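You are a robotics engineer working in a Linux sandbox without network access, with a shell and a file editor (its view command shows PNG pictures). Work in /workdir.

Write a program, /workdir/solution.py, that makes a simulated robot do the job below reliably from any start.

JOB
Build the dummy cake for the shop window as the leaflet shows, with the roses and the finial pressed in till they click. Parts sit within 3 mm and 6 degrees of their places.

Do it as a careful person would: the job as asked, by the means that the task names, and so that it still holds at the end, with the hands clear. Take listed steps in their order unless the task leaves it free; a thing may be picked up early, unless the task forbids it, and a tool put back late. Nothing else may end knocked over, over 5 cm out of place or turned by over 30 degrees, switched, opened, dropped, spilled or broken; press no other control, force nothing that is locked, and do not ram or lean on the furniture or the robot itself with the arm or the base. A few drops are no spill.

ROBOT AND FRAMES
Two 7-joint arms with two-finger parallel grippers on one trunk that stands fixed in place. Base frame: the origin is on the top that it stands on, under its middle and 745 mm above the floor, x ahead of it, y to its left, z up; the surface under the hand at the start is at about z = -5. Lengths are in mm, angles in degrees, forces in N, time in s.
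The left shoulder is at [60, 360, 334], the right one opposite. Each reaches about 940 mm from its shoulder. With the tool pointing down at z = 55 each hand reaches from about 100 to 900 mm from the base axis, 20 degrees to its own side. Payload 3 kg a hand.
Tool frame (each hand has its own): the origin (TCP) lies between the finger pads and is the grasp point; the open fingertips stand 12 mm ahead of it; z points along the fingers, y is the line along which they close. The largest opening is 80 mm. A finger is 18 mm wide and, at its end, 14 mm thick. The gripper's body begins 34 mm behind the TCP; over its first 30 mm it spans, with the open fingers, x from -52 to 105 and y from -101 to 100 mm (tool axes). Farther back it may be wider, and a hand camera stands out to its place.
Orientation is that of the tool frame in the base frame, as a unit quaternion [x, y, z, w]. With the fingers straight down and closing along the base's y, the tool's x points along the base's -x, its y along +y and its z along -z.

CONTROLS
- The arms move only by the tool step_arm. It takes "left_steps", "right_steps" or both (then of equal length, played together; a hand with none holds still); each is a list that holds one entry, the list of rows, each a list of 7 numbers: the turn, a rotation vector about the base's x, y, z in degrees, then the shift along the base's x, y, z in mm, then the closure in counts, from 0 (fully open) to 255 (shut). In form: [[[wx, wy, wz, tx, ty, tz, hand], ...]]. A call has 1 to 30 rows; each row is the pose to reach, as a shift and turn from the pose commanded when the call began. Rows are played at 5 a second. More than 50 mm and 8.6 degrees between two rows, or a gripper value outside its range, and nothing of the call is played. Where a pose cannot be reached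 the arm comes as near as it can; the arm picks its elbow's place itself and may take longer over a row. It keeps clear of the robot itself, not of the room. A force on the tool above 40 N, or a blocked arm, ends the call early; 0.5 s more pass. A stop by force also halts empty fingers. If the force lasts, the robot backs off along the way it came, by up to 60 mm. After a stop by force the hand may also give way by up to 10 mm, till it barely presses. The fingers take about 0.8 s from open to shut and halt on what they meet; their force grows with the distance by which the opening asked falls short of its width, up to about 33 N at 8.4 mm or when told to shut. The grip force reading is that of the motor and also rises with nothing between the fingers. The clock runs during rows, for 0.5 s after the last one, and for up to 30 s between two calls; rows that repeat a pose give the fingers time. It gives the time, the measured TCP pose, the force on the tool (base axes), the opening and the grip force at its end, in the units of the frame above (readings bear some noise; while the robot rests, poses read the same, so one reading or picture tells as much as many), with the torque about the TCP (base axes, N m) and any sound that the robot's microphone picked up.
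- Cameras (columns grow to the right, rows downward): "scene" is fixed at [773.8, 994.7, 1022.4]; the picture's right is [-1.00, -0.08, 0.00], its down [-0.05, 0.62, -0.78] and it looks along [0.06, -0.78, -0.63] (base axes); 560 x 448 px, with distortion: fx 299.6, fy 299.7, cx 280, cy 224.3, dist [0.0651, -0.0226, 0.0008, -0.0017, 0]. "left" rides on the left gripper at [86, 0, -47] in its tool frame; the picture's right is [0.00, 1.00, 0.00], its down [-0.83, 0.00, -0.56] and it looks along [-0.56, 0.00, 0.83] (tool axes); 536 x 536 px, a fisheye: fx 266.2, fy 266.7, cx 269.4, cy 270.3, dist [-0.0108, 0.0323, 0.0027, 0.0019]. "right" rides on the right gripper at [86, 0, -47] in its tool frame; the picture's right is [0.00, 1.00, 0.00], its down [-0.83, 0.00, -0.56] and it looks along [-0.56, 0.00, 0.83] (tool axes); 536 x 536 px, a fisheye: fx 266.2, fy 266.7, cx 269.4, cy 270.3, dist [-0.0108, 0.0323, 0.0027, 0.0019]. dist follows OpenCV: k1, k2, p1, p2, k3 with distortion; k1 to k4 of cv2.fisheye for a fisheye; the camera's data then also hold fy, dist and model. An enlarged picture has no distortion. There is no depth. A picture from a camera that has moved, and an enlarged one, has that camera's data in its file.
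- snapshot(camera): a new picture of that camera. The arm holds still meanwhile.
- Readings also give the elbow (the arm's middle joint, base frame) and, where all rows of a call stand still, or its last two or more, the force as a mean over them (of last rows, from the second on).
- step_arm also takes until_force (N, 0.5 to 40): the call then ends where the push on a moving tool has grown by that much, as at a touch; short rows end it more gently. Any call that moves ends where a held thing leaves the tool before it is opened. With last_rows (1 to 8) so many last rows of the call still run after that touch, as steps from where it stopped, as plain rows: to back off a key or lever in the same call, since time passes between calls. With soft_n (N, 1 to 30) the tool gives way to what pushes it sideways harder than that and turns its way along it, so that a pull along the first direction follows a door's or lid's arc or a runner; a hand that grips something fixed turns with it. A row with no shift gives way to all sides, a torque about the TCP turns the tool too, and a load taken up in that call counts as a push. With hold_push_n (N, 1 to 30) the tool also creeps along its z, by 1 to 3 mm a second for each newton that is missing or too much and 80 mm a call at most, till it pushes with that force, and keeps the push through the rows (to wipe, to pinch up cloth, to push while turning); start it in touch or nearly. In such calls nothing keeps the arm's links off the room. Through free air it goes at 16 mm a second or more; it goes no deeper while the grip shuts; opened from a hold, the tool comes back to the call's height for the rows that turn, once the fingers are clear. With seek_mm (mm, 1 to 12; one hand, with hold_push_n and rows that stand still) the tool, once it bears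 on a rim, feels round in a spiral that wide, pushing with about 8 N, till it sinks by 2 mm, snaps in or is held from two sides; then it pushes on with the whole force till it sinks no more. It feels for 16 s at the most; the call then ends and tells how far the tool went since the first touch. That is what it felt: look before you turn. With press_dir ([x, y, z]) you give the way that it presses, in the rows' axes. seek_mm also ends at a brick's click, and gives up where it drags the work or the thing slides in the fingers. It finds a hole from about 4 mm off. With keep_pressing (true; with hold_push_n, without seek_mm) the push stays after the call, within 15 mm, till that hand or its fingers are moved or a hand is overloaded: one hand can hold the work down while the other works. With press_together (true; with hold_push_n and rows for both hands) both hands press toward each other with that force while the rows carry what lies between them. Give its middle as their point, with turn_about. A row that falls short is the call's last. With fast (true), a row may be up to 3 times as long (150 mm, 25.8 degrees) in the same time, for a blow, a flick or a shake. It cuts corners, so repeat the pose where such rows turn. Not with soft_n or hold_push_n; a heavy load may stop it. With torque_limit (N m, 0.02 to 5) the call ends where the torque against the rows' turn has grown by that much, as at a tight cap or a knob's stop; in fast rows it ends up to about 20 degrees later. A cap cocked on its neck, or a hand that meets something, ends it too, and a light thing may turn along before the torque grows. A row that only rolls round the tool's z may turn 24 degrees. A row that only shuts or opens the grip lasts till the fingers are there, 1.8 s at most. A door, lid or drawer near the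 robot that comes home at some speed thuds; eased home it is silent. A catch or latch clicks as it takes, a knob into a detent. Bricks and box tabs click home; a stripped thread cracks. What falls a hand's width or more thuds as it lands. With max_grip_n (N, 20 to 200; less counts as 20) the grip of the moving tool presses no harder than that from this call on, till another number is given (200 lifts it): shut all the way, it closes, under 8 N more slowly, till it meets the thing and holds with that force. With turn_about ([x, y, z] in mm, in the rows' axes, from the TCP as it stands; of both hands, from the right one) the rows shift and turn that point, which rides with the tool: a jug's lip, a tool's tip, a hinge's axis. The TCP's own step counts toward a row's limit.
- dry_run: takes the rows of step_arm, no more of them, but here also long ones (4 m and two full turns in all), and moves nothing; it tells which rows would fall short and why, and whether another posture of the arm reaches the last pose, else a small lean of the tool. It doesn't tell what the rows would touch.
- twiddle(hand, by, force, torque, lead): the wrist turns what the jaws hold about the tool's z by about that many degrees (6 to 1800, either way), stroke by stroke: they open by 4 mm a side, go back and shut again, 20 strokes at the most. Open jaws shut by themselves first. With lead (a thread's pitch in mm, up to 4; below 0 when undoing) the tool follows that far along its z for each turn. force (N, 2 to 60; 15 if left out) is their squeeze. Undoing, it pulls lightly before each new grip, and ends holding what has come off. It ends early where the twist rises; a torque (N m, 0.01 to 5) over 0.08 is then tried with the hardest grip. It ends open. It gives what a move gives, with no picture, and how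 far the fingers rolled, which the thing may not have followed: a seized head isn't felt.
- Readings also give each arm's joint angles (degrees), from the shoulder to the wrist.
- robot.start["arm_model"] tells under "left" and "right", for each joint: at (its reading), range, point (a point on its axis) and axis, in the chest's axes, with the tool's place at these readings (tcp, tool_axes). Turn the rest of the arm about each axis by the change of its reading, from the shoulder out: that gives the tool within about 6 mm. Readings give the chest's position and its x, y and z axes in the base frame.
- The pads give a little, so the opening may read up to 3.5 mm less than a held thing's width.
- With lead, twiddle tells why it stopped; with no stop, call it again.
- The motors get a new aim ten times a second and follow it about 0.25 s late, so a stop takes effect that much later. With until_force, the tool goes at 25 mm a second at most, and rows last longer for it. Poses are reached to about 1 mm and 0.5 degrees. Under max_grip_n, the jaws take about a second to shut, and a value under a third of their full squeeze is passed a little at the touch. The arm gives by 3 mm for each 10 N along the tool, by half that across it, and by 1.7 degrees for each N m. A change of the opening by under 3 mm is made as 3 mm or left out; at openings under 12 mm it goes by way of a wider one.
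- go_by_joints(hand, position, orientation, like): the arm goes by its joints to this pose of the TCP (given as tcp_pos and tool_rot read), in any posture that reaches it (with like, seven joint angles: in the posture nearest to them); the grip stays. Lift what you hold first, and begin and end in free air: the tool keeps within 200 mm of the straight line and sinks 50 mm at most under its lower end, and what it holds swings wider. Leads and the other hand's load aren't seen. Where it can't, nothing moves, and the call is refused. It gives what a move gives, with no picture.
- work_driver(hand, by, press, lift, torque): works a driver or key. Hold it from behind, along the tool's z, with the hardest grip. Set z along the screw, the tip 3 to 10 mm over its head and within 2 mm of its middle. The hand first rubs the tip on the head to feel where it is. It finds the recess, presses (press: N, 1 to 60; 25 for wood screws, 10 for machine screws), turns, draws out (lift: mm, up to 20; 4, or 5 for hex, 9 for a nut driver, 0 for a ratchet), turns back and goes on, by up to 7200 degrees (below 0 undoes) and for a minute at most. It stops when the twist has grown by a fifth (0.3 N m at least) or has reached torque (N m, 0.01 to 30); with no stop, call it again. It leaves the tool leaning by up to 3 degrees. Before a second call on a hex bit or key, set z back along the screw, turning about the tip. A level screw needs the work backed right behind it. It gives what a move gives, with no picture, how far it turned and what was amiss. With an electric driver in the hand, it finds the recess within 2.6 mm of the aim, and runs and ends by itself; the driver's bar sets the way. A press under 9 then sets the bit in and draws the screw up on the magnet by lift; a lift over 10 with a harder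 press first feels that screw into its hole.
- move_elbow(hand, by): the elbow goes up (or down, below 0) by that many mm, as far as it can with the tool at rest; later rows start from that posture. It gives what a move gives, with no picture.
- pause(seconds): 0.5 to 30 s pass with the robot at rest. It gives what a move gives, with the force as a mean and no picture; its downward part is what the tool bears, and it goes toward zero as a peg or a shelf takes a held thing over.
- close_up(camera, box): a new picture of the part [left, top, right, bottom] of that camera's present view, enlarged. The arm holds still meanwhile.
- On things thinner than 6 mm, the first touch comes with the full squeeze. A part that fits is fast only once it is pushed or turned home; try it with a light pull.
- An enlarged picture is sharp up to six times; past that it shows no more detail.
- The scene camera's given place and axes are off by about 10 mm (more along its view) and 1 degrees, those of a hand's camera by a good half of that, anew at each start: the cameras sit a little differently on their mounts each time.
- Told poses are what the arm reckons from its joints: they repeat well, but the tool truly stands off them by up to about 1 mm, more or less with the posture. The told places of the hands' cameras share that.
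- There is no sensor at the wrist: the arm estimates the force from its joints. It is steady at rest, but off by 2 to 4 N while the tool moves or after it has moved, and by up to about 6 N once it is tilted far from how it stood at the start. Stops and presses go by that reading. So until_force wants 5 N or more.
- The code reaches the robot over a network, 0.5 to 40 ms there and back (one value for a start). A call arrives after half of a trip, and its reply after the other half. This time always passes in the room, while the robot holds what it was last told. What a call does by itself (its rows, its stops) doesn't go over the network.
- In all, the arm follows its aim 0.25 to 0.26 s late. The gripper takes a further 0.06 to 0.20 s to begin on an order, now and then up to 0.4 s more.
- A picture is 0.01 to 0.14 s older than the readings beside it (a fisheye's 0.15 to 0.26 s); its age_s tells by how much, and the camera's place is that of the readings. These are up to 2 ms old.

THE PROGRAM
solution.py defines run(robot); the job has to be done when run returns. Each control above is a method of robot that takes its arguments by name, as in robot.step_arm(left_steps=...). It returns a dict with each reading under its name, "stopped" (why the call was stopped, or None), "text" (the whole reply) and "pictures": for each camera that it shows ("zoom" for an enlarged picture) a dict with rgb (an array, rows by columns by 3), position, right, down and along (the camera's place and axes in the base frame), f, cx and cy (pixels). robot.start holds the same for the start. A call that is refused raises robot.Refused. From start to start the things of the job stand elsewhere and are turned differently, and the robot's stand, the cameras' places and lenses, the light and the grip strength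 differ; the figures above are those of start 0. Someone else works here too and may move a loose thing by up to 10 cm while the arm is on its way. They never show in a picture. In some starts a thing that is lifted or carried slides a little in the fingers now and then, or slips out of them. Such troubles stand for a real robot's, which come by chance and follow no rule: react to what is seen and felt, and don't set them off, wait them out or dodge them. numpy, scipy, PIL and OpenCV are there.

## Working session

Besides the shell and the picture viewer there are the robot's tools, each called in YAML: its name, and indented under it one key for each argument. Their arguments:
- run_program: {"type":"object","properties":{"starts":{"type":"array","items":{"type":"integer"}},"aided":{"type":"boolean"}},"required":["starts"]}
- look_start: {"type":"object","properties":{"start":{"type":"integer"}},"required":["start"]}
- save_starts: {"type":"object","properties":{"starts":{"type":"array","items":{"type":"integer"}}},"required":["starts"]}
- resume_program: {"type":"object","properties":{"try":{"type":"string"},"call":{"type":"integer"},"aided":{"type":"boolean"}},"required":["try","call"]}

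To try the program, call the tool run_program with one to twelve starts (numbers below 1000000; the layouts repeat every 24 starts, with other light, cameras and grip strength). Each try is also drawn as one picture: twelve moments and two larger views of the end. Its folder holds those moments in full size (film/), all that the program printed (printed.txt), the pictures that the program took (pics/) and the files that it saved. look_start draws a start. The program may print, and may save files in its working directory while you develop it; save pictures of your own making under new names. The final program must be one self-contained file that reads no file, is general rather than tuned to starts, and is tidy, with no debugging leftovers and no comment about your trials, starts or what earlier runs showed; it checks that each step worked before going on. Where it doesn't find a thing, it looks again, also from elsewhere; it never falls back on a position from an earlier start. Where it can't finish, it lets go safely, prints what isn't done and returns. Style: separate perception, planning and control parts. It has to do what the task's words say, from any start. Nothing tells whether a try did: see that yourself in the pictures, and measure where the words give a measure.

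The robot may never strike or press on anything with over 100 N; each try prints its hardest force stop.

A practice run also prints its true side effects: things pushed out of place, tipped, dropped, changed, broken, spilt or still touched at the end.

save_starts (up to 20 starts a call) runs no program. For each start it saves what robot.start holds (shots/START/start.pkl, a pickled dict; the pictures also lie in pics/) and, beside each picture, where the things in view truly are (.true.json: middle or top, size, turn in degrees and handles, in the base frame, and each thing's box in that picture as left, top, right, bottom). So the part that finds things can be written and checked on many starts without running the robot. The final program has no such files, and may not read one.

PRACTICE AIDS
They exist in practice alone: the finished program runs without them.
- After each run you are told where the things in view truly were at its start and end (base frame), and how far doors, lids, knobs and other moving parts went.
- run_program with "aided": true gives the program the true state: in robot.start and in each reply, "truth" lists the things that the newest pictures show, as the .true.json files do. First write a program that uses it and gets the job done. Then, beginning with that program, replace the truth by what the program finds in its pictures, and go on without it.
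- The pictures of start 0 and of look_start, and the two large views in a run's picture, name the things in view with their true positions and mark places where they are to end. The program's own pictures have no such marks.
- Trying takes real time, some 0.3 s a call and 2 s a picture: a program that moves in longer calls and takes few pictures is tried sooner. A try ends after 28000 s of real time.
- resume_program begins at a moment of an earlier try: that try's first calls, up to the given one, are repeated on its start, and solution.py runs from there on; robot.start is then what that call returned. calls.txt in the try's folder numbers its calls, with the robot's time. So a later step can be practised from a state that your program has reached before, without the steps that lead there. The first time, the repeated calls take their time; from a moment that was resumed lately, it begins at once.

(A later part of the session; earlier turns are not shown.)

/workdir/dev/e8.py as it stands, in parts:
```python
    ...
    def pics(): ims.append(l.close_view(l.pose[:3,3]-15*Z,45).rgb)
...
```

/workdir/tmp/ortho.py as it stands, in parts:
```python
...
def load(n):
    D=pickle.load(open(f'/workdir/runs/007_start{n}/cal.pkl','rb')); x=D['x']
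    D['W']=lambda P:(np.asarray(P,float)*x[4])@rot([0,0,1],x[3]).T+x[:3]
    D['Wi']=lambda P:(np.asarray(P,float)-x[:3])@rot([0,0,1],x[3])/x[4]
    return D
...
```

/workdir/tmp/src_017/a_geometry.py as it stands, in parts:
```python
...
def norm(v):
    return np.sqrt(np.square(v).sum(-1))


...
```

```bash
cd /workdir && cat src/j_builder.py src/i_crew.py
```

```text
# ======================================================================================
# Control: fetching parts
# ======================================================================================

class Fetcher(Crew):
    def __init__(self, robot):
        super().__init__(robot)
        self.doubts = []        # points near which loose parts may have moved

    def empty_hands(self):
        for arm in self.arms:
            if arm.held and arm.is_shut:
                self.doubts.append(arm.pose[:3, 3])
                arm.held = None
            arm.back_out()
            if arm.held:
                self.lay_down(arm, {})

    def tidy_up(self):
        """Empties the hands, looks where things may have moved, and parks the arms."""
        self.empty_hands()
        while self.doubts:
            point = self.doubts.pop()
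            self.doubts = [other for other in self.doubts if norm((other - point)[:2]) > 40]
            with suppress(Setback):
                self.look_round(point)
            self.search(point)
        for arm in self.arms:
            self.park(arm)

    def fetch(self, place):
        """Gets a part into a hand such that the hand can put it in its place. Gives that move."""
        planner, shape, foot = self.planner, place.part.shape, place.part.foot
        lean_costs = {arm: planner.lean_costs(arm, shape, foot) for arm in self.arms}
        for _ in range(6):
            parts = [part for part in self.scene.loose if part.shape is shape]
            part, move = planner.pick(parts, lean_costs)
            if move is None or move.cost > planner.RISKY:
                part, move = planner.clearing(parts, lean_costs, move.cost - 1 if move else np.inf) or (part, move)
            if move is None:
                self.doubts.append(parts[self.attempt % len(parts)].centre if parts else foot)
                raise Setback(f"no {shape.name} can be " + ("gripped" if parts else "found"))
            arm, wanted = move.arm, part.shape is shape
            self.doubts.append(part.centre)
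            self.take(*self.approach(part, move, lean_costs[arm] if wanted else {}))
            self.doubts.pop()
            if wanted:
                yaws = (place.yaw - self.hole_heading(arm) + np.array([0, 120, 240]) if shape.is_tier
                        else range(0, 360, 10))
                setting = planner.setting(arm, arm.held, foot, yaws)
                if setting:
                    return setting
            self.lay_down(arm, lean_costs[arm])
            self.tidy_up()
        raise Setback(f"no grip on a {shape.name} suits its place")

    def approach(self, part, move, lean_costs):
        """Goes over a loose part and suits the grip to how it lies now. Gives both."""
        arm, name = move.arm, part.shape.name
        arm.aim_fingers(80)
        self.go(move.raised(HOVER))
        for _ in range(3):
            view, planned = arm.close_view(part.centre, part.shape.radius + 55), move.tool
            old = part
            part = needed(self.scene.refit(part, [view]), f"a {name} is not where it was")
            keep('hover', old, part, arm.pose, [view])
            if part.merit < 0.95 - 0.06 * self.attempt:
                raise Setback(f"what was taken for a {name} may be something else")
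            move = needed(self.planner.grip(arm, part, lean_costs, like=planned), f"a {name} cannot be gripped")
            note('take', name, self.scene.kit.local(part.centre).round(), 'cost', round(move.cost, 1), lean_of(move, part), part.centre - old.centre, angle_between(old.axis, part.axis).round(), round(part.merit, 2), unlikeness(move.tool, planned).round())
            if unlikeness(move.tool, planned) > 4:
                self.go(move.raised(HOVER))
            if unlikeness(move.tool, planned) < 25:
                break
        return part, move

    def take(self, part, move):
        """Picks up a loose part and sees how it lies in the hand."""
        arm, name = move.arm, part.shape.name
        self.planner.failed_grips.append(move.tool)
        arm.aim_fingers(move.width)
        arm.line(shifted(move.tool, HOVER * Z), settle=3)
        arm.dive(shifted(move.tool, 35 * Z))
        if arm.feel(move.tool, 8, within=18, step=2.5) > 3:
            raise Setback(f"the fingers met something over a {name}")
        arm.fingers(0)
        if arm.is_shut:
            raise Setback(f"the fingers missed a {name}")
        self.scene.loose.remove(part)
        arm.held = part.carried(inverse(arm.pose))
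        arm.back_out()
        self.see_held(arm)
        self.planner.failed_grips.pop()

    @staticmethod
    def see_held(arm):
        """Measures how a hand holds its part. Gives the picture."""
        expected = arm.held.carried(arm.pose)
        view = arm.close_view(expected.centre, max(expected.shape.length / 2, expected.shape.radius) + 15)
        seen, share = fit_held(expected, arm.pose, view)
        note('held', round(share, 2), 'moved', seen.foot - expected.foot, angle_between(seen.axis, expected.axis).round(1), 'w', arm.width)
        keep('held', expected, seen, arm.pose, [view])
        if share < 0.45:
            raise Setback(f"it is not plain how the {seen.shape.name} lies in the fingers")
        arm.held = seen.carried(inverse(arm.pose))
        return view

    def lay_down(self, arm, lean_costs):
        """Lays the held part on a free spot."""
        self.park(arm.other)
        move = needed(self.planner.laying(arm, arm.held, lean_costs), "there is no room to lay a part down")
        self.go(move.raised(HOVER), settle=0)
        arm.dive(shifted(move.tool, 15 * Z))
        arm.feel(shifted(move.tool, -1.5 * Z), 6, within=6, step=2)
        part, arm.held = arm.held.carried(arm.pose), None
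        note('laid', self.scene.kit.local(part.centre).round(), part.axis, (arm.pose - move.tool)[2, 3].round(1))
        self.scene.loose.append(part)
        self.doubts.append(part.centre)
        arm.fingers(move.width)
        arm.back_out()

    def hole_heading(self, arm):
        """Finds the holes in the underside of a held tier. Gives the heading of one of them
        when the tier is swung upright from the tool's frame."""
        if arm.held.shape.name == "middle tier":        # its gold sockets lie in line with them
            view = self.see_held(arm)
            frame = top_face(arm.held.carried(arm.pose), view)
        else:
            self.go(self.planner.showing(arm))
            self.go(self.planner.lookout(arm.other, carry(arm.pose, arm.held.foot)[None], from_below=True))
            self.see_held(arm)
            arm.other.open_wide()
            view = arm.other.close_view(carry(arm.pose, arm.held.centre), 70)
            frame = underside(cross_check(arm.held.carried(arm.pose), arm.eye, view), view)
            self.park(arm.other)
        frame = needed(frame, "the tier's holes do not show")
        return heading(swing(arm.held.axis, Z) @ arm.pose[:3, :3].T @ -frame[:3, 0])


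# ======================================================================================
# Control: building the cake
# ======================================================================================

class Builder(Fetcher):
    TRIES = 10      # for each step of the leaflet

    def build(self):
        self.insist(self.set_up)
        self.doubts += [part.centre for part in self.scene.loose if part.merit < 1]
        self.insist(self.search, self.scene.kit.at(RACK[1]))
        for place in self.places():
            self.insist(self.complete, place)

    def places(self):
        """The leaflet's steps, in its order."""
        kit, built = self.scene.kit, self.scene.built
        yield from socket_places(kit, "pink rose", kit.frame, PINK_SOCKETS)
        yield from socket_places(kit, "pillar", kit.frame, GOLD_SOCKETS)
        yield tier_place(kit, "middle tier", built[-3:])
        face = self.insist(self.survey_face, built[-1])
        yield from socket_places(kit, "yellow rose", face, YELLOW_SOCKETS)
        yield from socket_places(kit, "pillar", face, UPPER_GOLD_SOCKETS)
        yield tier_place(kit, "top tier", built[-3:])
        yield finial_place(kit, built[-1])

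    def insist(self, step, *arguments):
        """Tries a step, each time with empty hands and an up-to-date scene, till it works."""
        for self.attempt in range(self.TRIES):
            try:
                self.tidy_up()
                return step(*arguments)
            except TROUBLES as trouble:
                note('SETBACK', trouble); dump(self)
                if self.attempt == self.TRIES - 1:
                    raise

    def survey_face(self, tier):
        """The frame of the built middle tier's sockets."""
        arm, face = self.arms[1 - self.attempt % 2], tier.at(tier.shape.seat)
        self.go(self.planner.lookout(arm, face[None] + 30 * Z, from_above=True))
        arm.open_wide()
        view = arm.close_view(face, tier.shape.radius + 10)
        return needed(top_face(tier, view), "the upper sockets do not show")

    def complete(self, place):
        """Does one step of the leaflet and makes sure of it, by the click or by a look."""
        if place.part not in self.scene.built:
            move = self.fetch(place)
            if self.put(place, move):
                return
            if not place.clicks and self.is_home(self.see_placed(move.arm.other, place), place):
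                return
            self.reclaim(move, place)
        self.mend(place)

    def watch(self, arm, place):
        """Takes an arm to where its camera has a part's place in view."""
        arm.aim_fingers(80)
        self.go(self.planner.lookout(arm, place.part.foot + (place.entry + np.c_[[0, 8, 16]]) * Z))

    def locate_held(self, arm, place):
        """Where a held part is, by both cameras. Each measures from the marks next to the
        part's place, which takes the arms' own errors out."""
        self.see_held(arm)
        goal, mark, held = place.part, place.marks[0], arm.held.carried(arm.pose)
        cake = [self.scene.kit.bottom_tier] + self.scene.built
        if not goal.shape.is_tier:
            view = arm.close_view(mark.centre, mark.shape.radius + 12)
            held = held.carried(pose(position=-displacement(view, place.marks, cake + [held])))
            keep('mark', mark, mark.carried(pose(position=arm.held.carried(arm.pose).foot - held.foot)), arm.pose, [view])
        view = arm.other.close_view(goal.foot + place.entry * Z, goal.shape.radius + 30)
        view.told = shifted(view.told, -displacement(view, place.marks, cake + [held]))
        seen = cross_check(held, arm.eye, view, cake)
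        note('cross', 'own', held.foot - arm.held.carried(arm.pose).foot, 'moved', seen.foot - held.foot, 'off', seen.foot - goal.foot, seen.axis[:2])
        keep('cross', held, seen, arm.pose, [view])
        return seen

    def line_up(self, arm, place, aside):
        """Brings a held part just over its place, by both cameras, or that much aside along the
        line of sight. Gives the pose to command for the part to be home."""
        goal = place.part
        foot = goal.foot + aside * unit((arm.other.eye - goal.foot) * [1, 1, 0])
        for _ in range(4):
            seen = self.locate_held(arm, place)
            rotation = swing(seen.axis, goal.axis)
            home = pose(rotation, foot - rotation @ seen.foot) @ arm.pose
            if self.planner.gap(self.planner.hand_balls(home[None], arm.width))[0] < -3:
                raise Setback(f"the {goal.shape.name} has slid in the fingers")
            aimed = seen.carried(arm.aim @ inverse(arm.pose))
            arm.line(shifted(home, (place.entry + 5) * Z), step=4, settle=1)
            if norm((aimed.foot - foot)[:2]) < 2 and angle_between(aimed.axis, goal.axis) < 2.5:
                break
        return shifted(home, (carry(arm.aim, arm.held.foot) - carry(arm.pose, arm.held.foot)) * [1, 1, 0])

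    def put(self, place, move):
        """Puts a held part in its place and lets go of it. Tells whether it clicked."""
        arm = move.arm
        self.go(move.raised(RETREAT), settle=0)
        arm.dive(shifted(move.tool, (place.entry + 10) * Z))
        self.watch(arm.other, place)
        clicks = self.link.clicks
        for aside in 0, 1.6, -1.6, 0:
            home = self.line_up(arm, place, aside)
            arm.line(shifted(home, (place.entry + 3) * Z))
            note('aimed', (arm.pose - home)[:2, 3])
            short = arm.feel(shifted(home, -3 * Z), 6, within=place.entry + 7) - 3
            note('short by', (arm.pose - home)[:3, 3], 'tilt', angle_between(home[:3, 2], -Z).round(), 'MISS' * bool(short >= 0.4 * place.entry))
            if short < 0.4 * place.entry:
                break
            arm.line(shifted(home, (place.entry + 10) * Z), step=4, settle=1)
        else:
            raise Setback(f"the {place.part.shape.name} does not go in")
        if place.clicks and self.link.clicks == clicks:
            arm.press(30)
        arm.held = None
        self.scene.built.append(place.part)
        arm.fingers(move.width)
        arm.back_out()
        return place.clicks and self.link.clicks > clicks

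    @staticmethod
    def see_placed(arm, place):
        """A part as it stands in or near its place, or None if it does not show there."""
        goal = place.part
        view = arm.close_view(goal.centre, goal.shape.radius + 35)
        seen, share = fit_placed(goal, view)
        note('placed', goal.shape.name, round(share, 2), seen.foot - goal.foot, seen.axis[:2])
        keep('placed', goal, seen, arm.pose, [view])
        return seen if share > (0.42 if goal.shape.is_rose else 0.6) else None

    @staticmethod
    def is_home(seen, place):
        return seen and norm(seen.foot - place.part.foot) < 3 and angle_between(seen.axis, Z) < 5

    def reclaim(self, move, place):
        """Takes a part back into the grip if it has come away clinging to a finger."""
        arm = move.arm
        self.go(move.raised(RETREAT + 30))
        arm.fingers(0)
        if not arm.is_shut:
            self.scene.built.remove(place.part)
            arm.held = place.part.carried(inverse(move.tool))
            raise Setback(f"the {place.part.shape.name} clung to a finger")

    def mend(self, place):
        """Looks again at a part that may not be home, and presses it down if it is there."""
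        name, seen = place.part.shape.name, None
        for arm in self.arms:
            self.park(arm.other)
            self.watch(arm, place)
            seen = self.see_placed(arm, place) or seen
            if not place.clicks and self.is_home(seen, place):
                return
        if seen is None or angle_between(seen.axis, Z) > 15:
            self.scene.built.remove(place.part)
            self.doubts.append(place.part.centre)
            raise Setback(f"the {name} has not stayed in its place")
        if not self.press_from_above(seen, 30 if place.clicks else 8):
            raise Setback(f"the {name} is not home")

    def press_from_above(self, part, force):
        """Presses a part down with the shut fingers. Tells whether it clicked."""
        self.tidy_up()
        move = needed(self.planner.pressing(self.arms, part), "there is no room to press")
        arm, clicks = move.arm, self.link.clicks
        arm.aim_fingers(0)
        self.go(move.raised(RETREAT), settle=0)
        arm.dive(shifted(move.tool, 10 * Z))
        if arm.feel(shifted(move.tool, -12 * Z), 6, within=16) > 2:
            arm.press(force)
        arm.back_out()
        return self.link.clicks > clicks

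    def withdraw(self):
        """Lays down whatever is held and takes the open hands out of the way."""
        for _ in range(3):
            with suppress(*TROUBLES):
                self.empty_hands()
        for arm in self.arms * 2:
            if not arm.held:
                with suppress(*TROUBLES):
                    self.park(arm)
                    arm.open_wide()

    def left_to_do(self):
        built = [part.shape.name for part in self.scene.built] if self.scene else []
        return ", ".join(f"{count - built.count(name)} {name}" for name, count in COUNTS.items()
                         if built.count(name) < count)


def run(robot):
    builder = Builder(robot)
    try:
        builder.build()
        print("The cake is built.")
    except TROUBLES as trouble:
        print(f"The cake is not finished: {trouble}. Not put on yet: {builder.left_to_do() or 'nothing'}.")
    finally:
        builder.withdraw()
# ======================================================================================
# Control: moving about and looking
# ======================================================================================

def needed(result, lack):
    if result is None:
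        raise Setback(lack)
    return result


class Crew:
    """Both arms, and what they have found out about the table."""

    def __init__(self, robot):
        self.link = Link(robot)
        self.arms = left, right = [Arm(self.link, name) for name in ("left", "right")]
        left.other, right.other = right, left
        self.scene = self.planner = None
        self.attempt = 0        # how often the present step has been tried before

    @staticmethod
    def fly(arm, tools):
        """Takes an arm, high over the bare table, to the first of these poses that it reaches."""
        postures, costs = arm.chain.solve(np.array(tools))
        k = needed(next(iter(np.nonzero(np.isfinite(costs))[0]), None), "a viewpoint is out of reach")
        arm.sweep([postures[k]], tools[k], settle=2)
        arm.restore(postures[k])

    def go(self, move, settle=2):
        """Takes an arm and its load to a planned pose by a clear route."""
        arm = needed(move, "no clear pose").arm
        arm.sweep(needed(self.planner.route(move), "no clear route"), move.tool, settle)
        arm.restore(move.posture)

    def park(self, arm):
        if norm((arm.aim - arm.rest)[:3, 3]) < 5:
            return
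        if self.planner:
            self.go(Move(arm, arm.rest, arm.chain.solve(arm.rest)[0][0]), settle=0)
        else:
            self.fly(arm, [arm.rest])

    def set_up(self):
        """Finds the kit, calibrates the hands' cameras on it and finds the loose parts."""
        left, right = self.arms
        aside = ring(15 * self.attempt, 140 * self.attempt)
        self.fly(right, [pose(tool_down(0, 20), [600, -140, 380] + 2 * aside)])
        kit = needed(sight_kit(right.wide_view()), "the bottom tier is not in sight")
        wide, rings, tiles = [], [], []
        for arm in right, left:
            bearing = heading(kit.centre - arm.chain.shoulder)
            for eye in kit.at(np.array([[0, 380, 350], [40, 120, 350]]) * [1, arm.side, 1] + aside / 2):
                self.fly(arm, [arm.viewpoint(tool_down(kit.yaw, 18 - 3 * k), eye - ring(30 * k, bearing))
                               for k in range(6)])
                wide.append(arm.wide_view())
                rings.append(arm.close_view(kit.centre, 115))
                tiles += [arm.close_view(middle, 165)
                          for middle in kit.at(grid([-120, 110], [135 * arm.side, 390 * arm.side], [-75]))]
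            for yaw, roll, pitch in (70, -15, 0), (0, 20, -15), (-75, -20, 10), (-155, 0, 0):
                rotations = (turn(Z, bearing) @ turn(X, roll * arm.side) @ turn(Y, pitch - np.arange(0, 50, 10))
                             @ tool_down(yaw * arm.side))
                self.fly(arm, [arm.viewpoint(r, kit.centre - r @ [-84, 0, 267]) for r in rotations])
                rings.append(arm.close_view(kit.centre, 115))
            self.park(arm)
        kit = needed(calibrate(rings, kit), "the pictures of the bottom tier do not agree")
        self.scene = Scene(kit, Leaflet(wide, kit))
        self.planner = Planner(self.scene)
        self.scene.update(tiles)

    def look_round(self, point, radius=130):
        """Looks at the surroundings of a point on the table from two sides."""
        views = []
        point = np.r_[point[:2], self.scene.ground(point) + 10]
        arm = min(self.arms, key=lambda a: norm(a.chain.shoulder - point) + 0.2 * norm(a.eye - point))
        self.park(arm.other)
        for _ in range(2):
            self.go(self.planner.overlook(arm, point, [view.position for view in views]))
            arm.open_wide()
            views.append(arm.close_view(point, radius))
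        self.scene.update(views)
        note('looked', self.scene.kit.local(point).round(), len(self.scene.loose), self.scene.missing())

    def search(self, last_seen):
        """Looks over the table, the nearest patch first, till no part is missing."""
        patches = self.scene.kit.at(grid([-130, 130], np.linspace(-480, 480, 6), [0]))
        for patch in sorted([*patches, self.scene.faces()[-1][0]], key=lambda p: norm(p - last_seen)):
            if not self.scene.missing():
                break
            with suppress(Setback):
                self.look_round(patch, 160)
```

```bash
cd /workdir && cat > tmp/endtruth.py <<'EOF'
exec(open('/workdir/dev/load.py').read())
def truths(run):
    f=open(f'/workdir/runs/{run}/pics.pkl','rb'); pickle.load(f); out=[]
    while True:
        try: r=pickle.load(f)
        except Exception: break
        out.append((r['n'],r['truth']))
    return out
T=truths(sys.argv[1])
T=max([t for n,t in T[-4:] if t],key=len)
for t in T: print({k:v for k,v in t.items() if k not in('box',)})
EOF
python3 tmp/endtruth.py 018_start33 | cut -c1-260; cat runs/018_start33/printed.txt | tail -5
```

```text
{'name': 'middle cake tier', 'centre': [504.0, -62.0, 168.0], 'size': [152.0, 152.0, 77.0], 'yaw': -153.0, 'tilt': 0, 'foot_top_z': [129.0, 206.0]}
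{'name': 'top cake tier', 'centre': [505.0, -62.0, 263.0], 'size': [97.0, 97.0, 66.0], 'yaw': 87.0, 'tilt': 0, 'foot_top_z': [230.0, 296.0]}
{'name': 'cake pillar', 'centre': [471.0, -61.0, 202.0], 'size': [19.0, 19.0, 68.0], 'yaw': 55.0, 'tilt': 0, 'foot_top_z': [167.0, 236.0]}
{'name': 'cake pillar', 'centre': [519.0, -92.0, 202.0], 'size': [19.0, 19.0, 68.0], 'yaw': -134.0, 'tilt': 0, 'foot_top_z': [167.0, 236.0]}
{'name': 'cake pillar', 'centre': [528.0, -110.0, 101.0], 'size': [19.0, 19.0, 68.0], 'yaw': -72.0, 'tilt': 0, 'foot_top_z': [67.0, 135.0]}
{'name': 'cake pillar', 'centre': [449.0, -59.0, 101.0], 'size': [19.0, 19.0, 68.0], 'yaw': -34.0, 'tilt': 0, 'foot_top_z': [67.0, 135.0]}
{'name': 'cake pillar', 'centre': [522.0, -34.0, 202.0], 'size': [19.0, 19.0, 68.0], 'yaw': 115.0, 'tilt': 0, 'foot_top_z': [167.0, 236.0]}
{'name': 'cake pillar', 'centre': [533.0, -16.0, 101.0], 'size': [19.0, 19.0, 68.0], 'yaw': 105.0, 'tilt': 0, 'foot_top_z': [67.0, 135.0]}
{'name': 'pink sugar rose', 'centre': [499.0, -151.0, 84.0], 'size': [22.0, 22.0, 32.0], 'yaw': 112.0, 'tilt': 0, 'foot_top_z': [68.0, 101.0]}
{'name': 'pink sugar rose', 'centre': [423.0, -102.0, 84.0], 'size': [22.0, 22.0, 32.0], 'yaw': -85.0, 'tilt': 0, 'foot_top_z': [68.0, 101.0]}
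{'name': 'pink sugar rose', 'centre': [578.0, -110.0, 84.0], 'size': [22.0, 22.0, 32.0], 'yaw': 35.0, 'tilt': 0, 'foot_top_z': [68.0, 101.0]}
{'name': 'pink sugar rose', 'centre': [582.0, -20.0, 84.0], 'size': [22.0, 22.0, 32.0], 'yaw': 152.0, 'tilt': 0, 'foot_top_z': [68.0, 101.0]}
{'name': 'pink sugar rose', 'centre': [427.0, -13.0, 84.0], 'size': [22.0, 22.0, 32.0], 'yaw': -24.0, 'tilt': 0, 'foot_top_z': [68.0, 101.0]}
{'name': 'pink sugar rose', 'centre': [507.0, 28.0, 84.0], 'size': [22.0, 22.0, 32.0], 'yaw': 74.0, 'tilt': 0, 'foot_top_z': [68.0, 101.0]}
{'name': 'yellow sugar rose', 'centre': [479.0, -14.0, 185.0], 'size': [22.0, 22.0, 32.0], 'yaw': 107.0, 'tilt': 0, 'foot_top_z': [169.0, 201.0]}
{'name': 'yellow sugar rose', 'centre': [558.0, -65.0, 185.0], 'size': [22.0, 22.0, 32.0], 'yaw': 66.0, 'tilt': 0, 'foot_top_z': [169.0, 201.0]}
The cake is built.
```

View /workdir/runs/018_start33/film.png

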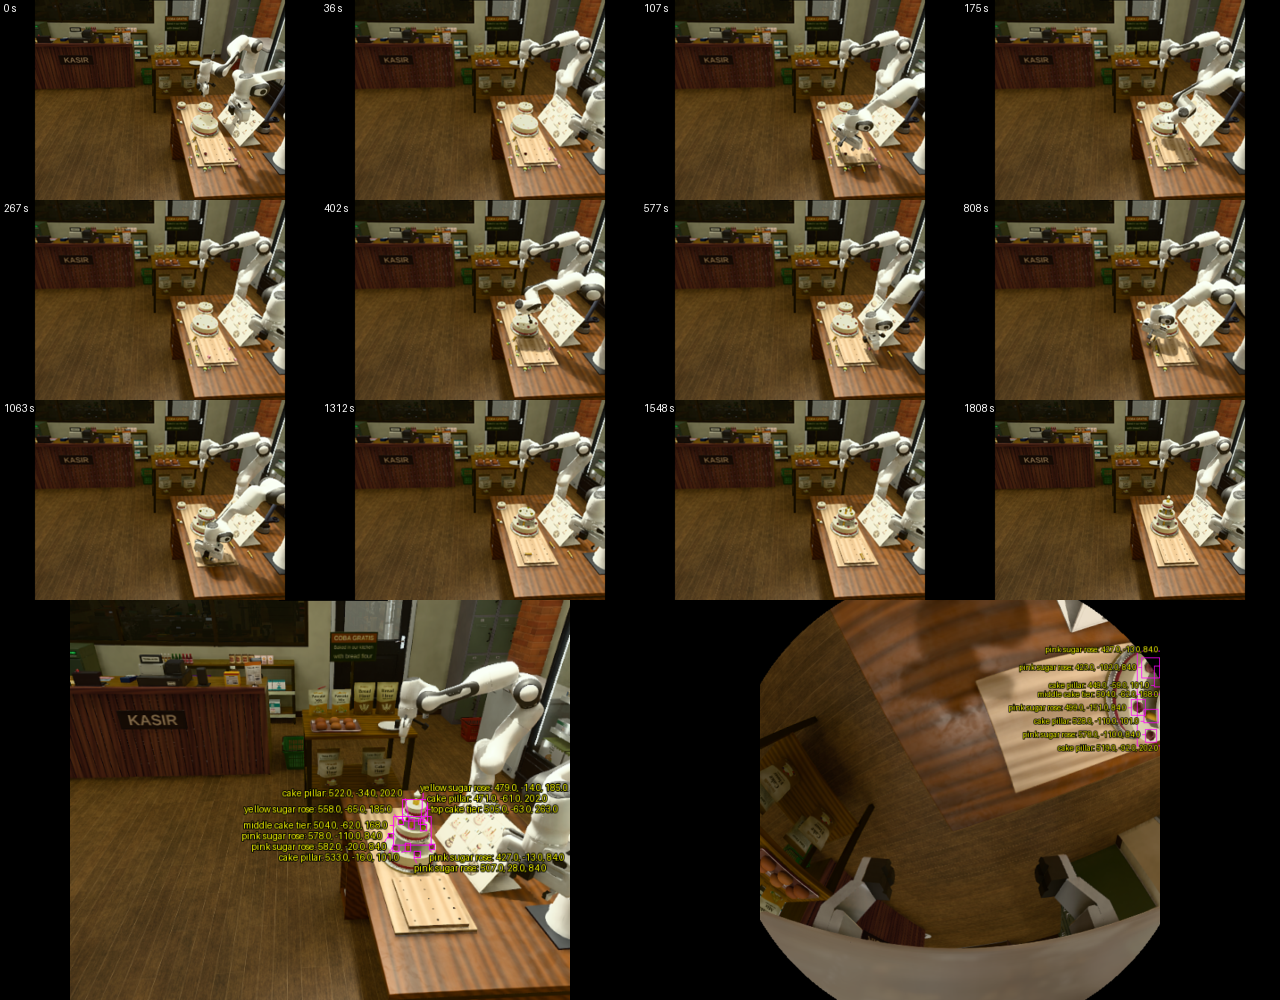

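```bash
cd /workdir && cat > tmp/axis.py <<'EOF'
exec(open('/workdir/dev/load.py').read())
def truths(run):
    f=open(f'/workdir/runs/{run}/pics.pkl','rb'); pickle.load(f); out=[]
    while True:
        try: r=pickle.load(f)
        except Exception: break
        out.append((r['n'],r['truth']))
    return out
for pre in sys.argv[1:]:
  for run in sorted(glob.glob(f'/workdir/runs/{pre}_*')):
    run=os.path.basename(run); TT=truths(run)
    T=max([t for n,t in TT[-4:] if t],key=len)
    C=lambda T,name:np.array([t['centre'] for t in T if name in t['name']])
    pk=C(T,'pink'); ax=pk.mean(0)
    if len(pk)<6:
        for n,t in TT[::-1]:
            if t and len(C(t,'pink'))==6: ax=C(t,'pink').mean(0); break
    pl=C(T,'pillar'); lo=pl[pl[:,2]<ax[2]+60]; up=pl[pl[:,2]>ax[2]+60]
    f=lambda p:(p.mean(0)-ax)[:2].round(1) if len(p) in(1,3) else None
    print(run,'lo',f(lo),'mid',f(C(T,'middle')),'up',f(up),'top',f(C(T,'top')),round(norm(f(C(T,'top'))),1))
    if '-v' in sys.argv or 1:
        last=None; s=''
        for n,t in TT:
            if not t: continue
            for nm in 'middle','top':
                c=C(t,nm)
                if len(c) and norm((c[0]-ax)[:2])<5 and abs(c[0][2]-C(T,nm)[0][2])<1.1:
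                    last=last or {}
                    v=tuple((c[0]-ax)[:2].round(1))
                    if last.get(nm)!=v: s+=f' {n}:{nm[0]}({v[0]},{v[1]})'; last[nm]=v
        print('     ',s)
EOF
python3 tmp/axis.py 017 018
```

```text
017_start14 lo [ 0.7 -0.2] mid [0.  0.2] up [-0.7  0.5] top [0.  0.2] 0.2
       379:m(0.0,-0.8) 415:m(1.0,-0.8) 699:m(1.0,-1.8) 711:m(0.0,2.2) 714:m(0.0,1.2) 726:m(0.0,2.2) 729:m(0.0,1.2) 771:m(0.0,0.2) 803:t(0.0,0.2)
017_start15 lo [0. 0.] mid [-0.7 -0.7] up [-0.7 -0.7] top [0.3 0.3] 0.4
       403:m(0.3,0.3) 446:m(0.3,1.3) 541:m(-0.7,0.3) 558:m(-0.7,-0.7) 680:t(0.3,0.3)
017_start16 lo [ 0.  -0.7] mid [ 0.  -0.3] up [ 0.3 -1. ] top [ 0.  -0.3] 0.3
       392:m(0.0,0.7) 540:m(1.0,-0.3) 561:m(0.0,-0.3) 685:t(0.0,-0.3)
017_start17 lo [ 0.  -0.5] mid [ 0.  -0.2] up [ 0.3 -0.2] top [-1.   0.8] 1.3
       470:m(0.0,0.8) 541:m(0.0,-0.2) 567:m(0.0,-1.2) 686:m(0.0,-0.2) 717:t(-1.0,0.8)
017_start18 lo [ 0.2 -0.3] mid [-0.5 -1.3] up [-0.2 -1. ] top [ 0.5 -1.3] 1.4
       531:m(0.5,0.7) 590:m(0.5,-0.3) 690:m(0.5,-1.3) 777:m(-0.5,-1.3) 824:t(0.5,-1.3)
017_start19 lo [ 0.2 -0.8] mid [ 0.5 -1.5] up [ 0.5 -1.5] top [-0.5 -0.5] 0.7
       420:m(-0.5,0.5) 460:m(0.5,0.5) 515:m(-0.5,-0.5) 560:m(-0.5,-1.5) 687:m(0.5,-1.5) 744:t(-0.5,-0.5)
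017_start20 lo [ 0.  -0.2] mid [-0.3 -1.2] up [-0.7 -0.8] top [-1.3 -0.2] 1.3
       381:m(-0.3,-0.2) 442:m(0.7,-0.2) 625:m(1.7,-0.2) 679:m(0.7,-1.2) 775:m(-0.3,-1.2) 806:t(-1.3,-0.2)
017_start21 lo [ 0.7 -0.2] mid [ 1.3 -1.5] up [ 1.  -1.8] top [ 0.3 -1.5] 1.5
       397:m(1.3,-0.5) 507:m(1.3,-1.5) 554:m(1.3,-0.5) 596:m(1.3,-1.5) 679:t(0.3,-1.5)
017_start22 lo [ 0.5 -0.7] mid [ 0.5 -2. ] up [ 0.2 -1.7] top [ 0.5 -1. ] 1.1
       394:m(0.5,0.0) 460:m(-0.5,0.0) 475:m(-0.5,-1.0) 499:m(-0.5,0.0) 562:m(-0.5,-1.0) 583:m(0.5,-1.0) 610:m(-0.5,-1.0) 627:m(-0.5,-2.0) 651:m(0.5,-2.0) 802:t(1.5,-1.0) 829:t(0.5,-1.0)
017_start23 lo [0.3 0.7] mid [1.  0.7] up [1. 1.] top [1.  0.7] 1.2
       777:m(1.0,1.7) 943:m(0.0,1.7) 949:m(0.0,0.7) 1011:m(1.0,0.7) 1088:t(1.0,0.7)
018_start26 lo [ 0.3 -0.3] mid [ 0.3 -0.3] up [ 0.7 -0.7] top [ 0.3 -0.3] 0.4
       396:m(1.3,0.7) 461:m(0.3,-0.3) 510:m(1.3,0.7) 567:m(0.3,-0.3) 691:t(0.3,-0.3)
018_start27 lo [ 0.3 -0.3] mid [ 1.3 -0.7] up [ 1.3 -1.3] top [ 1.3 -0.7] 1.5
       369:m(1.3,0.3) 407:m(0.3,-0.7) 440:m(1.3,-0.7) 469:m(0.3,-0.7) 559:m(1.3,-0.7) 590:t(1.3,-0.7)
018_start28 lo [ 0.2 -0.2] mid [ 0.5 -0.2] up [ 0.5 -0.2] top [0.5 0.8] 0.9
       483:m(-0.5,-0.2) 549:m(0.5,0.8) 647:m(0.5,-0.2) 799:t(0.5,0.8)
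018_start29 lo [ 0.3 -0.2] mid [1.  0.5] up [1.  0.8] top [2.  0.5] 2.1
       426:m(1.0,0.5) 731:t(2.0,0.5)
018_start30 lo [-0.2  0. ] mid [0.5 0.3] up [1.2 0. ] top [0.5 1.3] 1.4
       399:m(-0.5,0.3) 462:m(0.5,0.3) 513:m(0.5,1.3) 563:m(0.5,0.3) 729:t(0.5,1.3)
018_start32 lo [0.3 0. ] mid [-0.3 -0.7] up [ 0.  -0.7] top [-0.3  0.3] 0.4
       472:m(0.7,1.3) 530:m(0.7,-0.7) 556:m(-0.3,0.3) 623:m(-0.3,-0.7) 687:m(-0.3,0.3) 733:m(-0.3,-0.7) 767:t(-0.3,0.3)
018_start33 lo [ 0.7 -0.3] mid [ 1.3 -0.7] up [ 1.3 -1. ] top [ 2.3 -0.7] 2.4
       472:m(-0.7,-0.7) 513:m(1.3,-0.7) 565:m(0.3,-0.7) 616:m(1.3,-0.7) 793:t(2.3,-0.7)
018_start34 lo [0.3 0.3] mid [ 0. -1.] up [ 0.3 -0.7] top [ 1. -1.] 1.4
       383:m(1.0,-1.0) 440:m(1.0,0.0) 536:m(0.0,-1.0) 664:t(1.0,-1.0)
018_start35 lo [0.5 0. ] mid [1.2 0. ] up [ 1.8 -0.3] top [2.2 1. ] 2.4
       409:m(0.2,0.0) 448:m(1.2,0.0) 476:m(1.2,1.0) 539:m(1.2,0.0) 692:t(2.2,1.0) 715:t(1.2,1.0)
018_start36 lo [-0.3  0.5] mid [0.7 0.5] up [0.7 0.8] top [0.7 1.5] 1.7
       479:m(-0.3,0.5) 642:m(0.7,0.5) 684:m(-0.3,0.5) 696:m(0.7,0.5) 716:t(0.7,1.5)
```

```bash
cd /workdir && cat src/h_arm.py src/b_kit.py
```

```text
# ======================================================================================
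# Control: one arm
# ======================================================================================

class Setback(Exception):
    """A step did not go as planned; the builder looks again and tries anew."""


TROUBLES = Setback, ValueError      # the latter comes from fits to pictures that show nothing of use


class Link:
    """The robot and its latest readings."""

    def __init__(self, robot):
        self.robot, self.readings, self.clicks = robot, robot.start, 0

    def call(self, control, **arguments):
        try:
            reply = getattr(self.robot, control)(**arguments)
        except self.robot.Refused as refusal:
            raise Setback(f"{control} was refused: {refusal}") from refusal
        if "time_s" in reply:
            self.readings = reply
        self.clicks += any(line.startswith("heard") and ("snap" in line or "click" in line)
                           for line in reply["text"].splitlines())
        return reply


def between(start, goal, step, turn_step=8.0):
    """Evenly spaced poses from start (left out) to goal."""
    shift, twist = goal[:3, 3] - start[:3, 3], turn_vector(goal[:3, :3] @ start[:3, :3].T)
    count = int(np.ceil(max(norm(shift) / step, norm(twist) / turn_step, 1)))
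    shares = np.arange(1, count + 1)[:, None] / count
    return list(pose(turn_matrix(shares * twist) @ start[:3, :3], start[:3, 3] + shares * shift))


class Arm:
    def __init__(self, link, name):
        start = link.robot.start
        self.link, self.name, self.side = link, name, 1 if name == "left" else -1
        self.chain = Chain(start["arm_model"][name],
                           pose(np.transpose(start["chest axes"]), start["chest position"]))
        self.camera, self.other = Camera(), None
        self.held = None        # the part between the fingers, in the tool's frame
        self.rest = pose(tool_down(self.side * 25), [420, self.side * 530, 380])
        self.lens = self.wide_view()
        self.lens_in_tool = inverse(self.pose) @ self.lens.told
        self.aim = self.pose    # the pose last commanded
        self.free_height = None
        self.aim_fingers(self.width)

    def reading(self, name):
        return np.array(self.link.readings[f"{self.name}_{name}"], float)

    @property
    def pose(self):
        return pose(Rotation.from_quat(self.reading("tool_rot")).as_matrix(), self.reading("tcp_pos"))

    @property
    def joints(self):
        return self.reading("joint angles")

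    @property
    def force(self):
        return self.reading("ft_force")

    @property
    def width(self):
        return float(self.reading("gripper_width"))

    @property
    def is_shut(self):
        return self.width < 1.2

    @property
    def eye(self):
        return carry(self.pose, self.lens_in_tool[:3, 3])

    def play(self, poses, settle=0, **options):
        """Moves through the poses, a row each, and rests for some rows. Gives the reply of
        the last call, which is the first one that was stopped."""
        poses = list(poses) + [poses[-1]] * settle
        for first in range(0, len(poses), 30):
            batch = poses[first:first + 30]
            rows = [[*turn_vector(p[:3, :3] @ self.aim[:3, :3].T).tolist(),
                     *(p - self.aim)[:3, 3].tolist(), self.closure] for p in batch]
            reply = self.link.call("step_arm", **{f"{self.name}_steps": [rows]}, **options)
            fell_short = "out of reach" in reply["text"]
            self.aim = self.pose if fell_short or reply["stopped"] else batch[-1]
            if fell_short:
                raise Setback("the arm fell short")
            if self.held and (self.is_shut or "left the tool" in reply["text"]):
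                raise Setback(f"the {self.held.shape.name} slipped out of the fingers")
            if reply["stopped"]:
                break
        return reply

    def follow(self, poses, settle=0):
        """Like play, for free air: any stop is a setback."""
        reply = self.play(poses, settle)
        if reply["stopped"]:
            raise Setback(reply["stopped"])

    def line(self, goal, step=40.0, settle=0):
        self.follow(between(self.aim, goal, step), settle)

    def dive(self, goal):
        """Goes straight down from free air, noting the height to come back to."""
        self.free_height = self.aim[2, 3]
        self.line(goal, step=10)

    def back_out(self):
        """Rises straight up to where the last dive began, unless that has been done."""
        height, self.free_height = self.free_height, None
        if height is not None:
            self.line(shifted(self.aim, (height - self.aim[2, 3]) * Z), step=10, settle=2)

    def feel(self, goal, force, within, step=1.5):
        """Creeps down toward a goal till a push of this force stops it, and tells by how much it
        fell short. A stop that is not within the given distance of the goal is tested once more."""
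        for _ in range(2):
            self.play(between(self.aim, goal, step), until_force=force)
            short = (self.pose - goal)[2, 3]
            if short < within:
                break
        return short

    def press(self, most):
        """Presses down harder and harder, giving way sideways, till something clicks."""
        start, rest, clicks = self.aim, self.force, self.link.clicks
        for _ in range(14):
            push = self.force - rest
            if self.link.clicks > clicks or push[2] > most:
                break
            self.play([shifted(self.aim, [0.2 * push[0], 0.2 * push[1], -1.8])])
        self.line(pose(start[:3, :3], self.pose[:3, 3]), step=6)

    def aim_fingers(self, width):
        """Sets the opening that the fingers take with the next move."""
        self.closure = int(np.clip(round(255 * (1 - width / 80)), 0, 255))

    def fingers(self, width):
        self.aim_fingers(width)
        self.play([self.aim], settle=1)

    def open_wide(self):
        if self.width < 75:
            self.fingers(80)

    def sweep(self, postures, goal, settle=0):
        """Leads the tool along the way that it takes when the joints turn evenly from each
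        posture to the next, and on to the exact goal."""
        ends = [self.joints, *postures]
        fine = np.vstack([np.linspace(a, b, int(abs(b - a).max() * 3) + 2) for a, b in zip(ends, ends[1:])])
        way = self.chain.forward(fine)[0]
        spans = np.maximum(norm(np.diff(way[:, :3, 3], axis=0)) / 44,
                           norm(turn_vector(way[1:, :3, :3] @ np.swapaxes(way[:-1, :3, :3], 1, 2))) / 7.3)
        run = np.r_[0, np.cumsum(spans)]
        marks = np.linspace(0, run[-1], int(np.ceil(run[-1])) + 1)[1:-1]
        stops = [self.aim, *way[np.searchsorted(run, marks)], goal]
        self.follow([p for a, b in zip(stops, stops[1:]) for p in between(a, b, 48, 8.2)], settle)

    def restore(self, posture):
        """Brings the elbow back to a planned posture if it has wandered, in stages that are
        small enough for the tool to stay where it is."""
        with suppress(Setback):
            for _ in range(5):
                change = posture - self.joints
                if abs(change).max() < 14:
                    break
                self.link.call("go_by_joints", hand=self.name, position=self.aim[:3, 3].tolist(),
                               orientation=Rotation.from_matrix(self.aim[:3, :3]).as_quat().tolist(),
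                               like=(self.joints + change * min(1, 22 / abs(change).max())).tolist())

    def wide_view(self):
        return View(self.link.call("snapshot", camera=self.name)["pictures"][self.name], self.camera)

    def close_view(self, centre, radius):
        """An enlarged picture of a ball of space."""
        frame = self.pose @ self.lens_in_tool @ self.camera.mount
        rim = centre + ring(radius, [0, 90, 180, 270]) @ frame_along(centre - frame[:3, 3], frame[:3, 0]).T
        pixels = self.lens.project(rim, frame)
        low = np.clip(pixels.min(0), 0, self.lens.size - 41)
        high = np.clip(pixels.max(0), low + 40, self.lens.size - 1)
        reply = self.link.call("close_up", camera=self.name, box=np.r_[low, high].round().astype(int).tolist())
        return View(reply["pictures"]["zoom"], self.camera,
                    [hull for arm in (self, self.other) for hull in finger_hulls(arm.pose, arm.width)])

    def viewpoint(self, rotation, eye):
        """The tool's pose that puts the camera at the given place."""
        return pose(rotation, eye - rotation @ self.lens_in_tool[:3, 3])


# ======================================================================================
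# The kit. Its sizes share one scale factor, which is measured at each start.
# ======================================================================================

COLOURS = ["white", "green", "pink", "yellow", "gold", "icing", "trim"]


@dataclass(eq=False)
class Shape:
    """A solid of revolution. Each row of the outline is a height over the foot, a radius,
    and the colour of the surface from there to the next row."""
    name: str
    outline: list
    sink: float = 0.0       # how much of the foot goes into a socket; of a tier, its top face
    scale: float = 1.0

    def __post_init__(self):
        self.z, self.r = self.scale * np.array([row[:2] for row in self.outline], float).T
        self.z = self.z + 0.002 * np.arange(len(self.z))     # so that every band is a cone
        self.colours = np.array([COLOURS.index(row[2]) for row in self.outline[:-1]])
        self.length, self.radius = self.z[-1], self.r.max()
        self.seat = self.sink * self.scale
        self.is_rose, self.is_tier = "rose" in self.name, "tier" in self.name

    def radius_at(self, z):
        return np.interp(z, self.z, self.r, left=0, right=0)

    def distance(self, z, r):
        """How far the points at these heights and radii lie outside; below 0 inside."""
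        rise, flare = np.diff(self.z), np.diff(self.r)
        dz, dr = z[..., None] - self.z[:-1], r[..., None] - self.r[:-1]
        share = np.clip((dz * rise + dr * flare) / (rise ** 2 + flare ** 2), 0, 1)
        gap = np.hypot(dz - share * rise, dr - share * flare).min(-1)
        return np.where(r < self.radius_at(z), -gap, gap)

    def cast(self, origins, rays):
        """How far each ray runs till it meets the surface (or infinity), and the band it meets."""
        (ox, oy, oz), (dx, dy, dz) = (np.moveaxis(v, -1, 0)[..., None] for v in (origins, rays))
        slope = np.diff(self.r) / np.diff(self.z)
        p, q = slope * dz, self.r[:-1] + slope * (oz - self.z[:-1])
        square = (q * dx - p * ox) ** 2 + (q * dy - p * oy) ** 2 - (ox * dy - oy * dx) ** 2
        run = (p * q - ox * dx - oy * dy - np.sqrt(abs(square))) / (dx * dx + dy * dy - p * p + 1e-12)
        z = oz + run * dz
        run = np.where((square > 0) & (z >= self.z[:-1]) & (z <= self.z[1:]), run, np.inf)
        return run.min(-1), run.argmin(-1)


def rose(colour):
    return Shape(colour + " rose", [
        (0, 0, "white"), (0, 1.15, "white"), (2.1, 2.47, "white"), (12.7, 2.47, "green"),
        (12.7, 5.8, "green"), (16.9, 10, "green"), (16.9, 9.4, colour), (25.5, 11.2, colour),
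        (30, 8.6, colour), (32.2, 4, colour), (32.2, 0, None)], sink=12.7)


def tier(name, plate, body, top, post, length):
    return Shape(name, [
        (0, 0, "trim"), (0, plate, "trim"), (7.5, plate, "trim"), (7.5, body, "trim"),
        (27, body, "icing"), (top - 4, body, "icing"), (top - 1.2, body - 1.2, "icing"),
        (top, body - 4, "icing"), (top, post, "icing"), (length - 1.5, post, "icing"),
        (length, post - 1.5, "icing"), (length, 0, None)], sink=top)


def socket(name, hole):
    return Shape(name, [(0, 0, "gold"), (0, 7.2, "gold"), (0, hole, "trim"), (0, 0, None)])


SHAPES = [
    socket("rose socket", 2.7), socket("pillar socket", 4.2),
    rose("pink"), rose("yellow"),
    Shape("pillar", [
        (0, 0, "white"), (0, 2, "white"), (2.3, 3.83, "white"), (13.8, 3.83, "gold"),
        (13.8, 9.62, "gold"), (17.9, 9.62, "gold"), (19.9, 7.88, "gold"), (57.4, 7.88, "gold"),
        (59.3, 9.62, "gold"), (63.1, 9.62, "gold"), (63.1, 3.85, "white"), (65.3, 3.85, "white"),
        (69, 1.8, "white"), (69, 0, None)], sink=13.8),
    Shape("finial", [
        (0, 0, "gold"), (0, 13.6, "gold"), (23, 13.6, "gold"), (26.6, 4.9, "gold"),
        (30.7, 4.9, "white"), (36.5, 11.4, "white"), (39, 12.7, "white"), (44, 12.7, "white"),
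        (46.5, 11.5, "white"), (56.7, 3, "white"), (62.6, 0.9, "white"), (62.6, 0, None)]),
    tier("middle tier", 76.2, 68.2, 51.9, 7.8, 77.3),
    tier("top tier", 48.8, 41.8, 46.9, 7.4, 66.6),
]
COUNTS = {"pink rose": 6, "yellow rose": 3, "pillar": 6, "finial": 1,
          "middle tier": 1, "top tier": 1}

# The bottom tier, its board and the rack are one piece. Its frame lies in the middle of
# the bottom tier's top face, with y toward the rack.
PINK_SOCKETS = ring(90, np.arange(30, 360, 60))
GOLD_SOCKETS = ring(54.8, [180, 60, -60])
UPPER_GOLD_SOCKETS = ring(33.15, [180, 60, -60])        # in the middle tier's top face
YELLOW_SOCKETS = ring(54.15, [0, 120, -120])
SOCKET_RING, PILLAR_HOLE, PILLAR_HEIGHT = 7.2, 4.2, 48.7
RACK_SOCKETS = grid([-78.3, 0, 83.2], 171.2 + 50.85 * np.arange(5), [-59.9])
BOTTOM_TIER = Shape("bottom tier", [
    (0, 0, "trim"), (0, 122, "trim"), (7, 122, "trim"), (7, 112, "trim"), (13, 112, "trim"),
    (13, 108, "icing"), (75.4, 108, "icing"), (75.4, 0, None)], sink=75.4)
# Opposite corners of the blocks that loose parts can lie on.
TABLE = np.array([[-700, -618, -130], [228, 618, -89.5]])
BOARD = np.array([[-131.3, -410, -89.5], [160, 410, -75.4]])
RACK = np.array([[-105, 148, -75.4], [110, 398, -59.9]])


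@dataclass(eq=False)
class Part:
    """A shape at a place: the middle of its foot and the direction from there to its top."""
    shape: Shape
    foot: np.ndarray
    axis: np.ndarray
    merit: float = 0.0      # how plainly the pictures showed it

    def at(self, z):
        return self.foot + np.multiply.outer(z, self.axis)

    @property
    def centre(self):
        return self.at(self.shape.length / 2)

    @property
    def frame(self):
        return pose(frame_along(self.axis), self.foot)

    @property
    def guess(self):
        """The centre and the way from the foot to it, as a matcher takes them."""
        return np.r_[self.centre, self.centre - self.foot][None]

    def carried(self, frame):
        return Part(self.shape, carry(frame, self.foot), frame[:3, :3] @ self.axis)

    def distance(self, points):
        """How far points lie outside the part; below 0 inside."""
        z = (points - self.foot) @ self.axis
        return self.shape.distance(z, norm(points - self.at(z)))

    def balls(self):
        """The centres and radii of a row of balls that lie inside the part."""
        z = np.linspace(0.08, 0.92, 9) * self.shape.length
        return self.at(z), np.min([self.shape.radius_at(z), z, self.shape.length - z], axis=0)

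    def overlaps(self, other):
        centres, radii = self.balls()
        return (other.distance(centres) < radii - 5).any()

    def hides(self, points, eye):
        """Which points the part hides from a viewpoint."""
        runs, _ = self.shape.cast(carry(inverse(self.frame), eye), unit(points - eye) @ self.frame[:3, :3])
        return (runs > 0) & (runs < norm(points - eye) - 3)

    def hulls(self, margin=0.0):
        """The corner points of convex pieces that together make up the part."""
        circles = carry(self.frame, ring(self.shape.r[:, None] + margin, np.arange(0, 360, 10),
                                         self.shape.z[:, None]))
        return list(np.concatenate([circles[:-1], circles[1:]], 1))


def over(block, points):
    return ((points[..., :2] >= block[0, :2]) & (points[..., :2] <= block[1, :2])).all(-1)


class Kit:
    """Where the fixed part of the kit stands and how large everything is."""

    def __init__(self, centre, yaw, scale):
        self.centre, self.yaw, self.scale = np.array(centre, float), yaw, scale
        self.frame = pose(turn(Z, yaw), centre)
        self.shapes = {s.name: replace(s, scale=scale) for s in SHAPES}
        self.table = TABLE / [scale, scale, 1]
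        self.bottom_tier = Part(replace(BOTTOM_TIER, scale=scale), self.at(BOARD[1] * Z), Z)

    def at(self, points):
        return carry(self.frame, self.scale * np.asarray(points, float))

    def local(self, points):
        return carry(inverse(self.frame), points) / self.scale

    def ground(self, points):
        """The height of the table, the board or the rack under each point."""
        p = self.local(points)
        rows, columns = (abs(p[..., i:i + 1] - np.unique(RACK_SOCKETS[:, i])).min(-1) for i in (0, 1))
        on_rack = over(RACK, p) & (np.hypot(rows, columns) > PILLAR_HOLE)
        heights = np.where(on_rack, RACK[1, 2], np.where(over(BOARD, p), BOARD[1, 2], TABLE[1, 2]))
        return self.centre[2] + self.scale * heights

    def hides(self, points, eye):
        """Which points the board or the rack hides from a viewpoint above them."""
        p, hidden = self.local(points), False
        slopes = self.local(eye) - p
        slopes /= slopes[..., 2:]
        for block in BOARD, RACK:
            depth = block[1, 2] - p[..., 2]
            hidden |= (depth > 1) & over(block, p + depth[..., None] * slopes)
        return hidden
```

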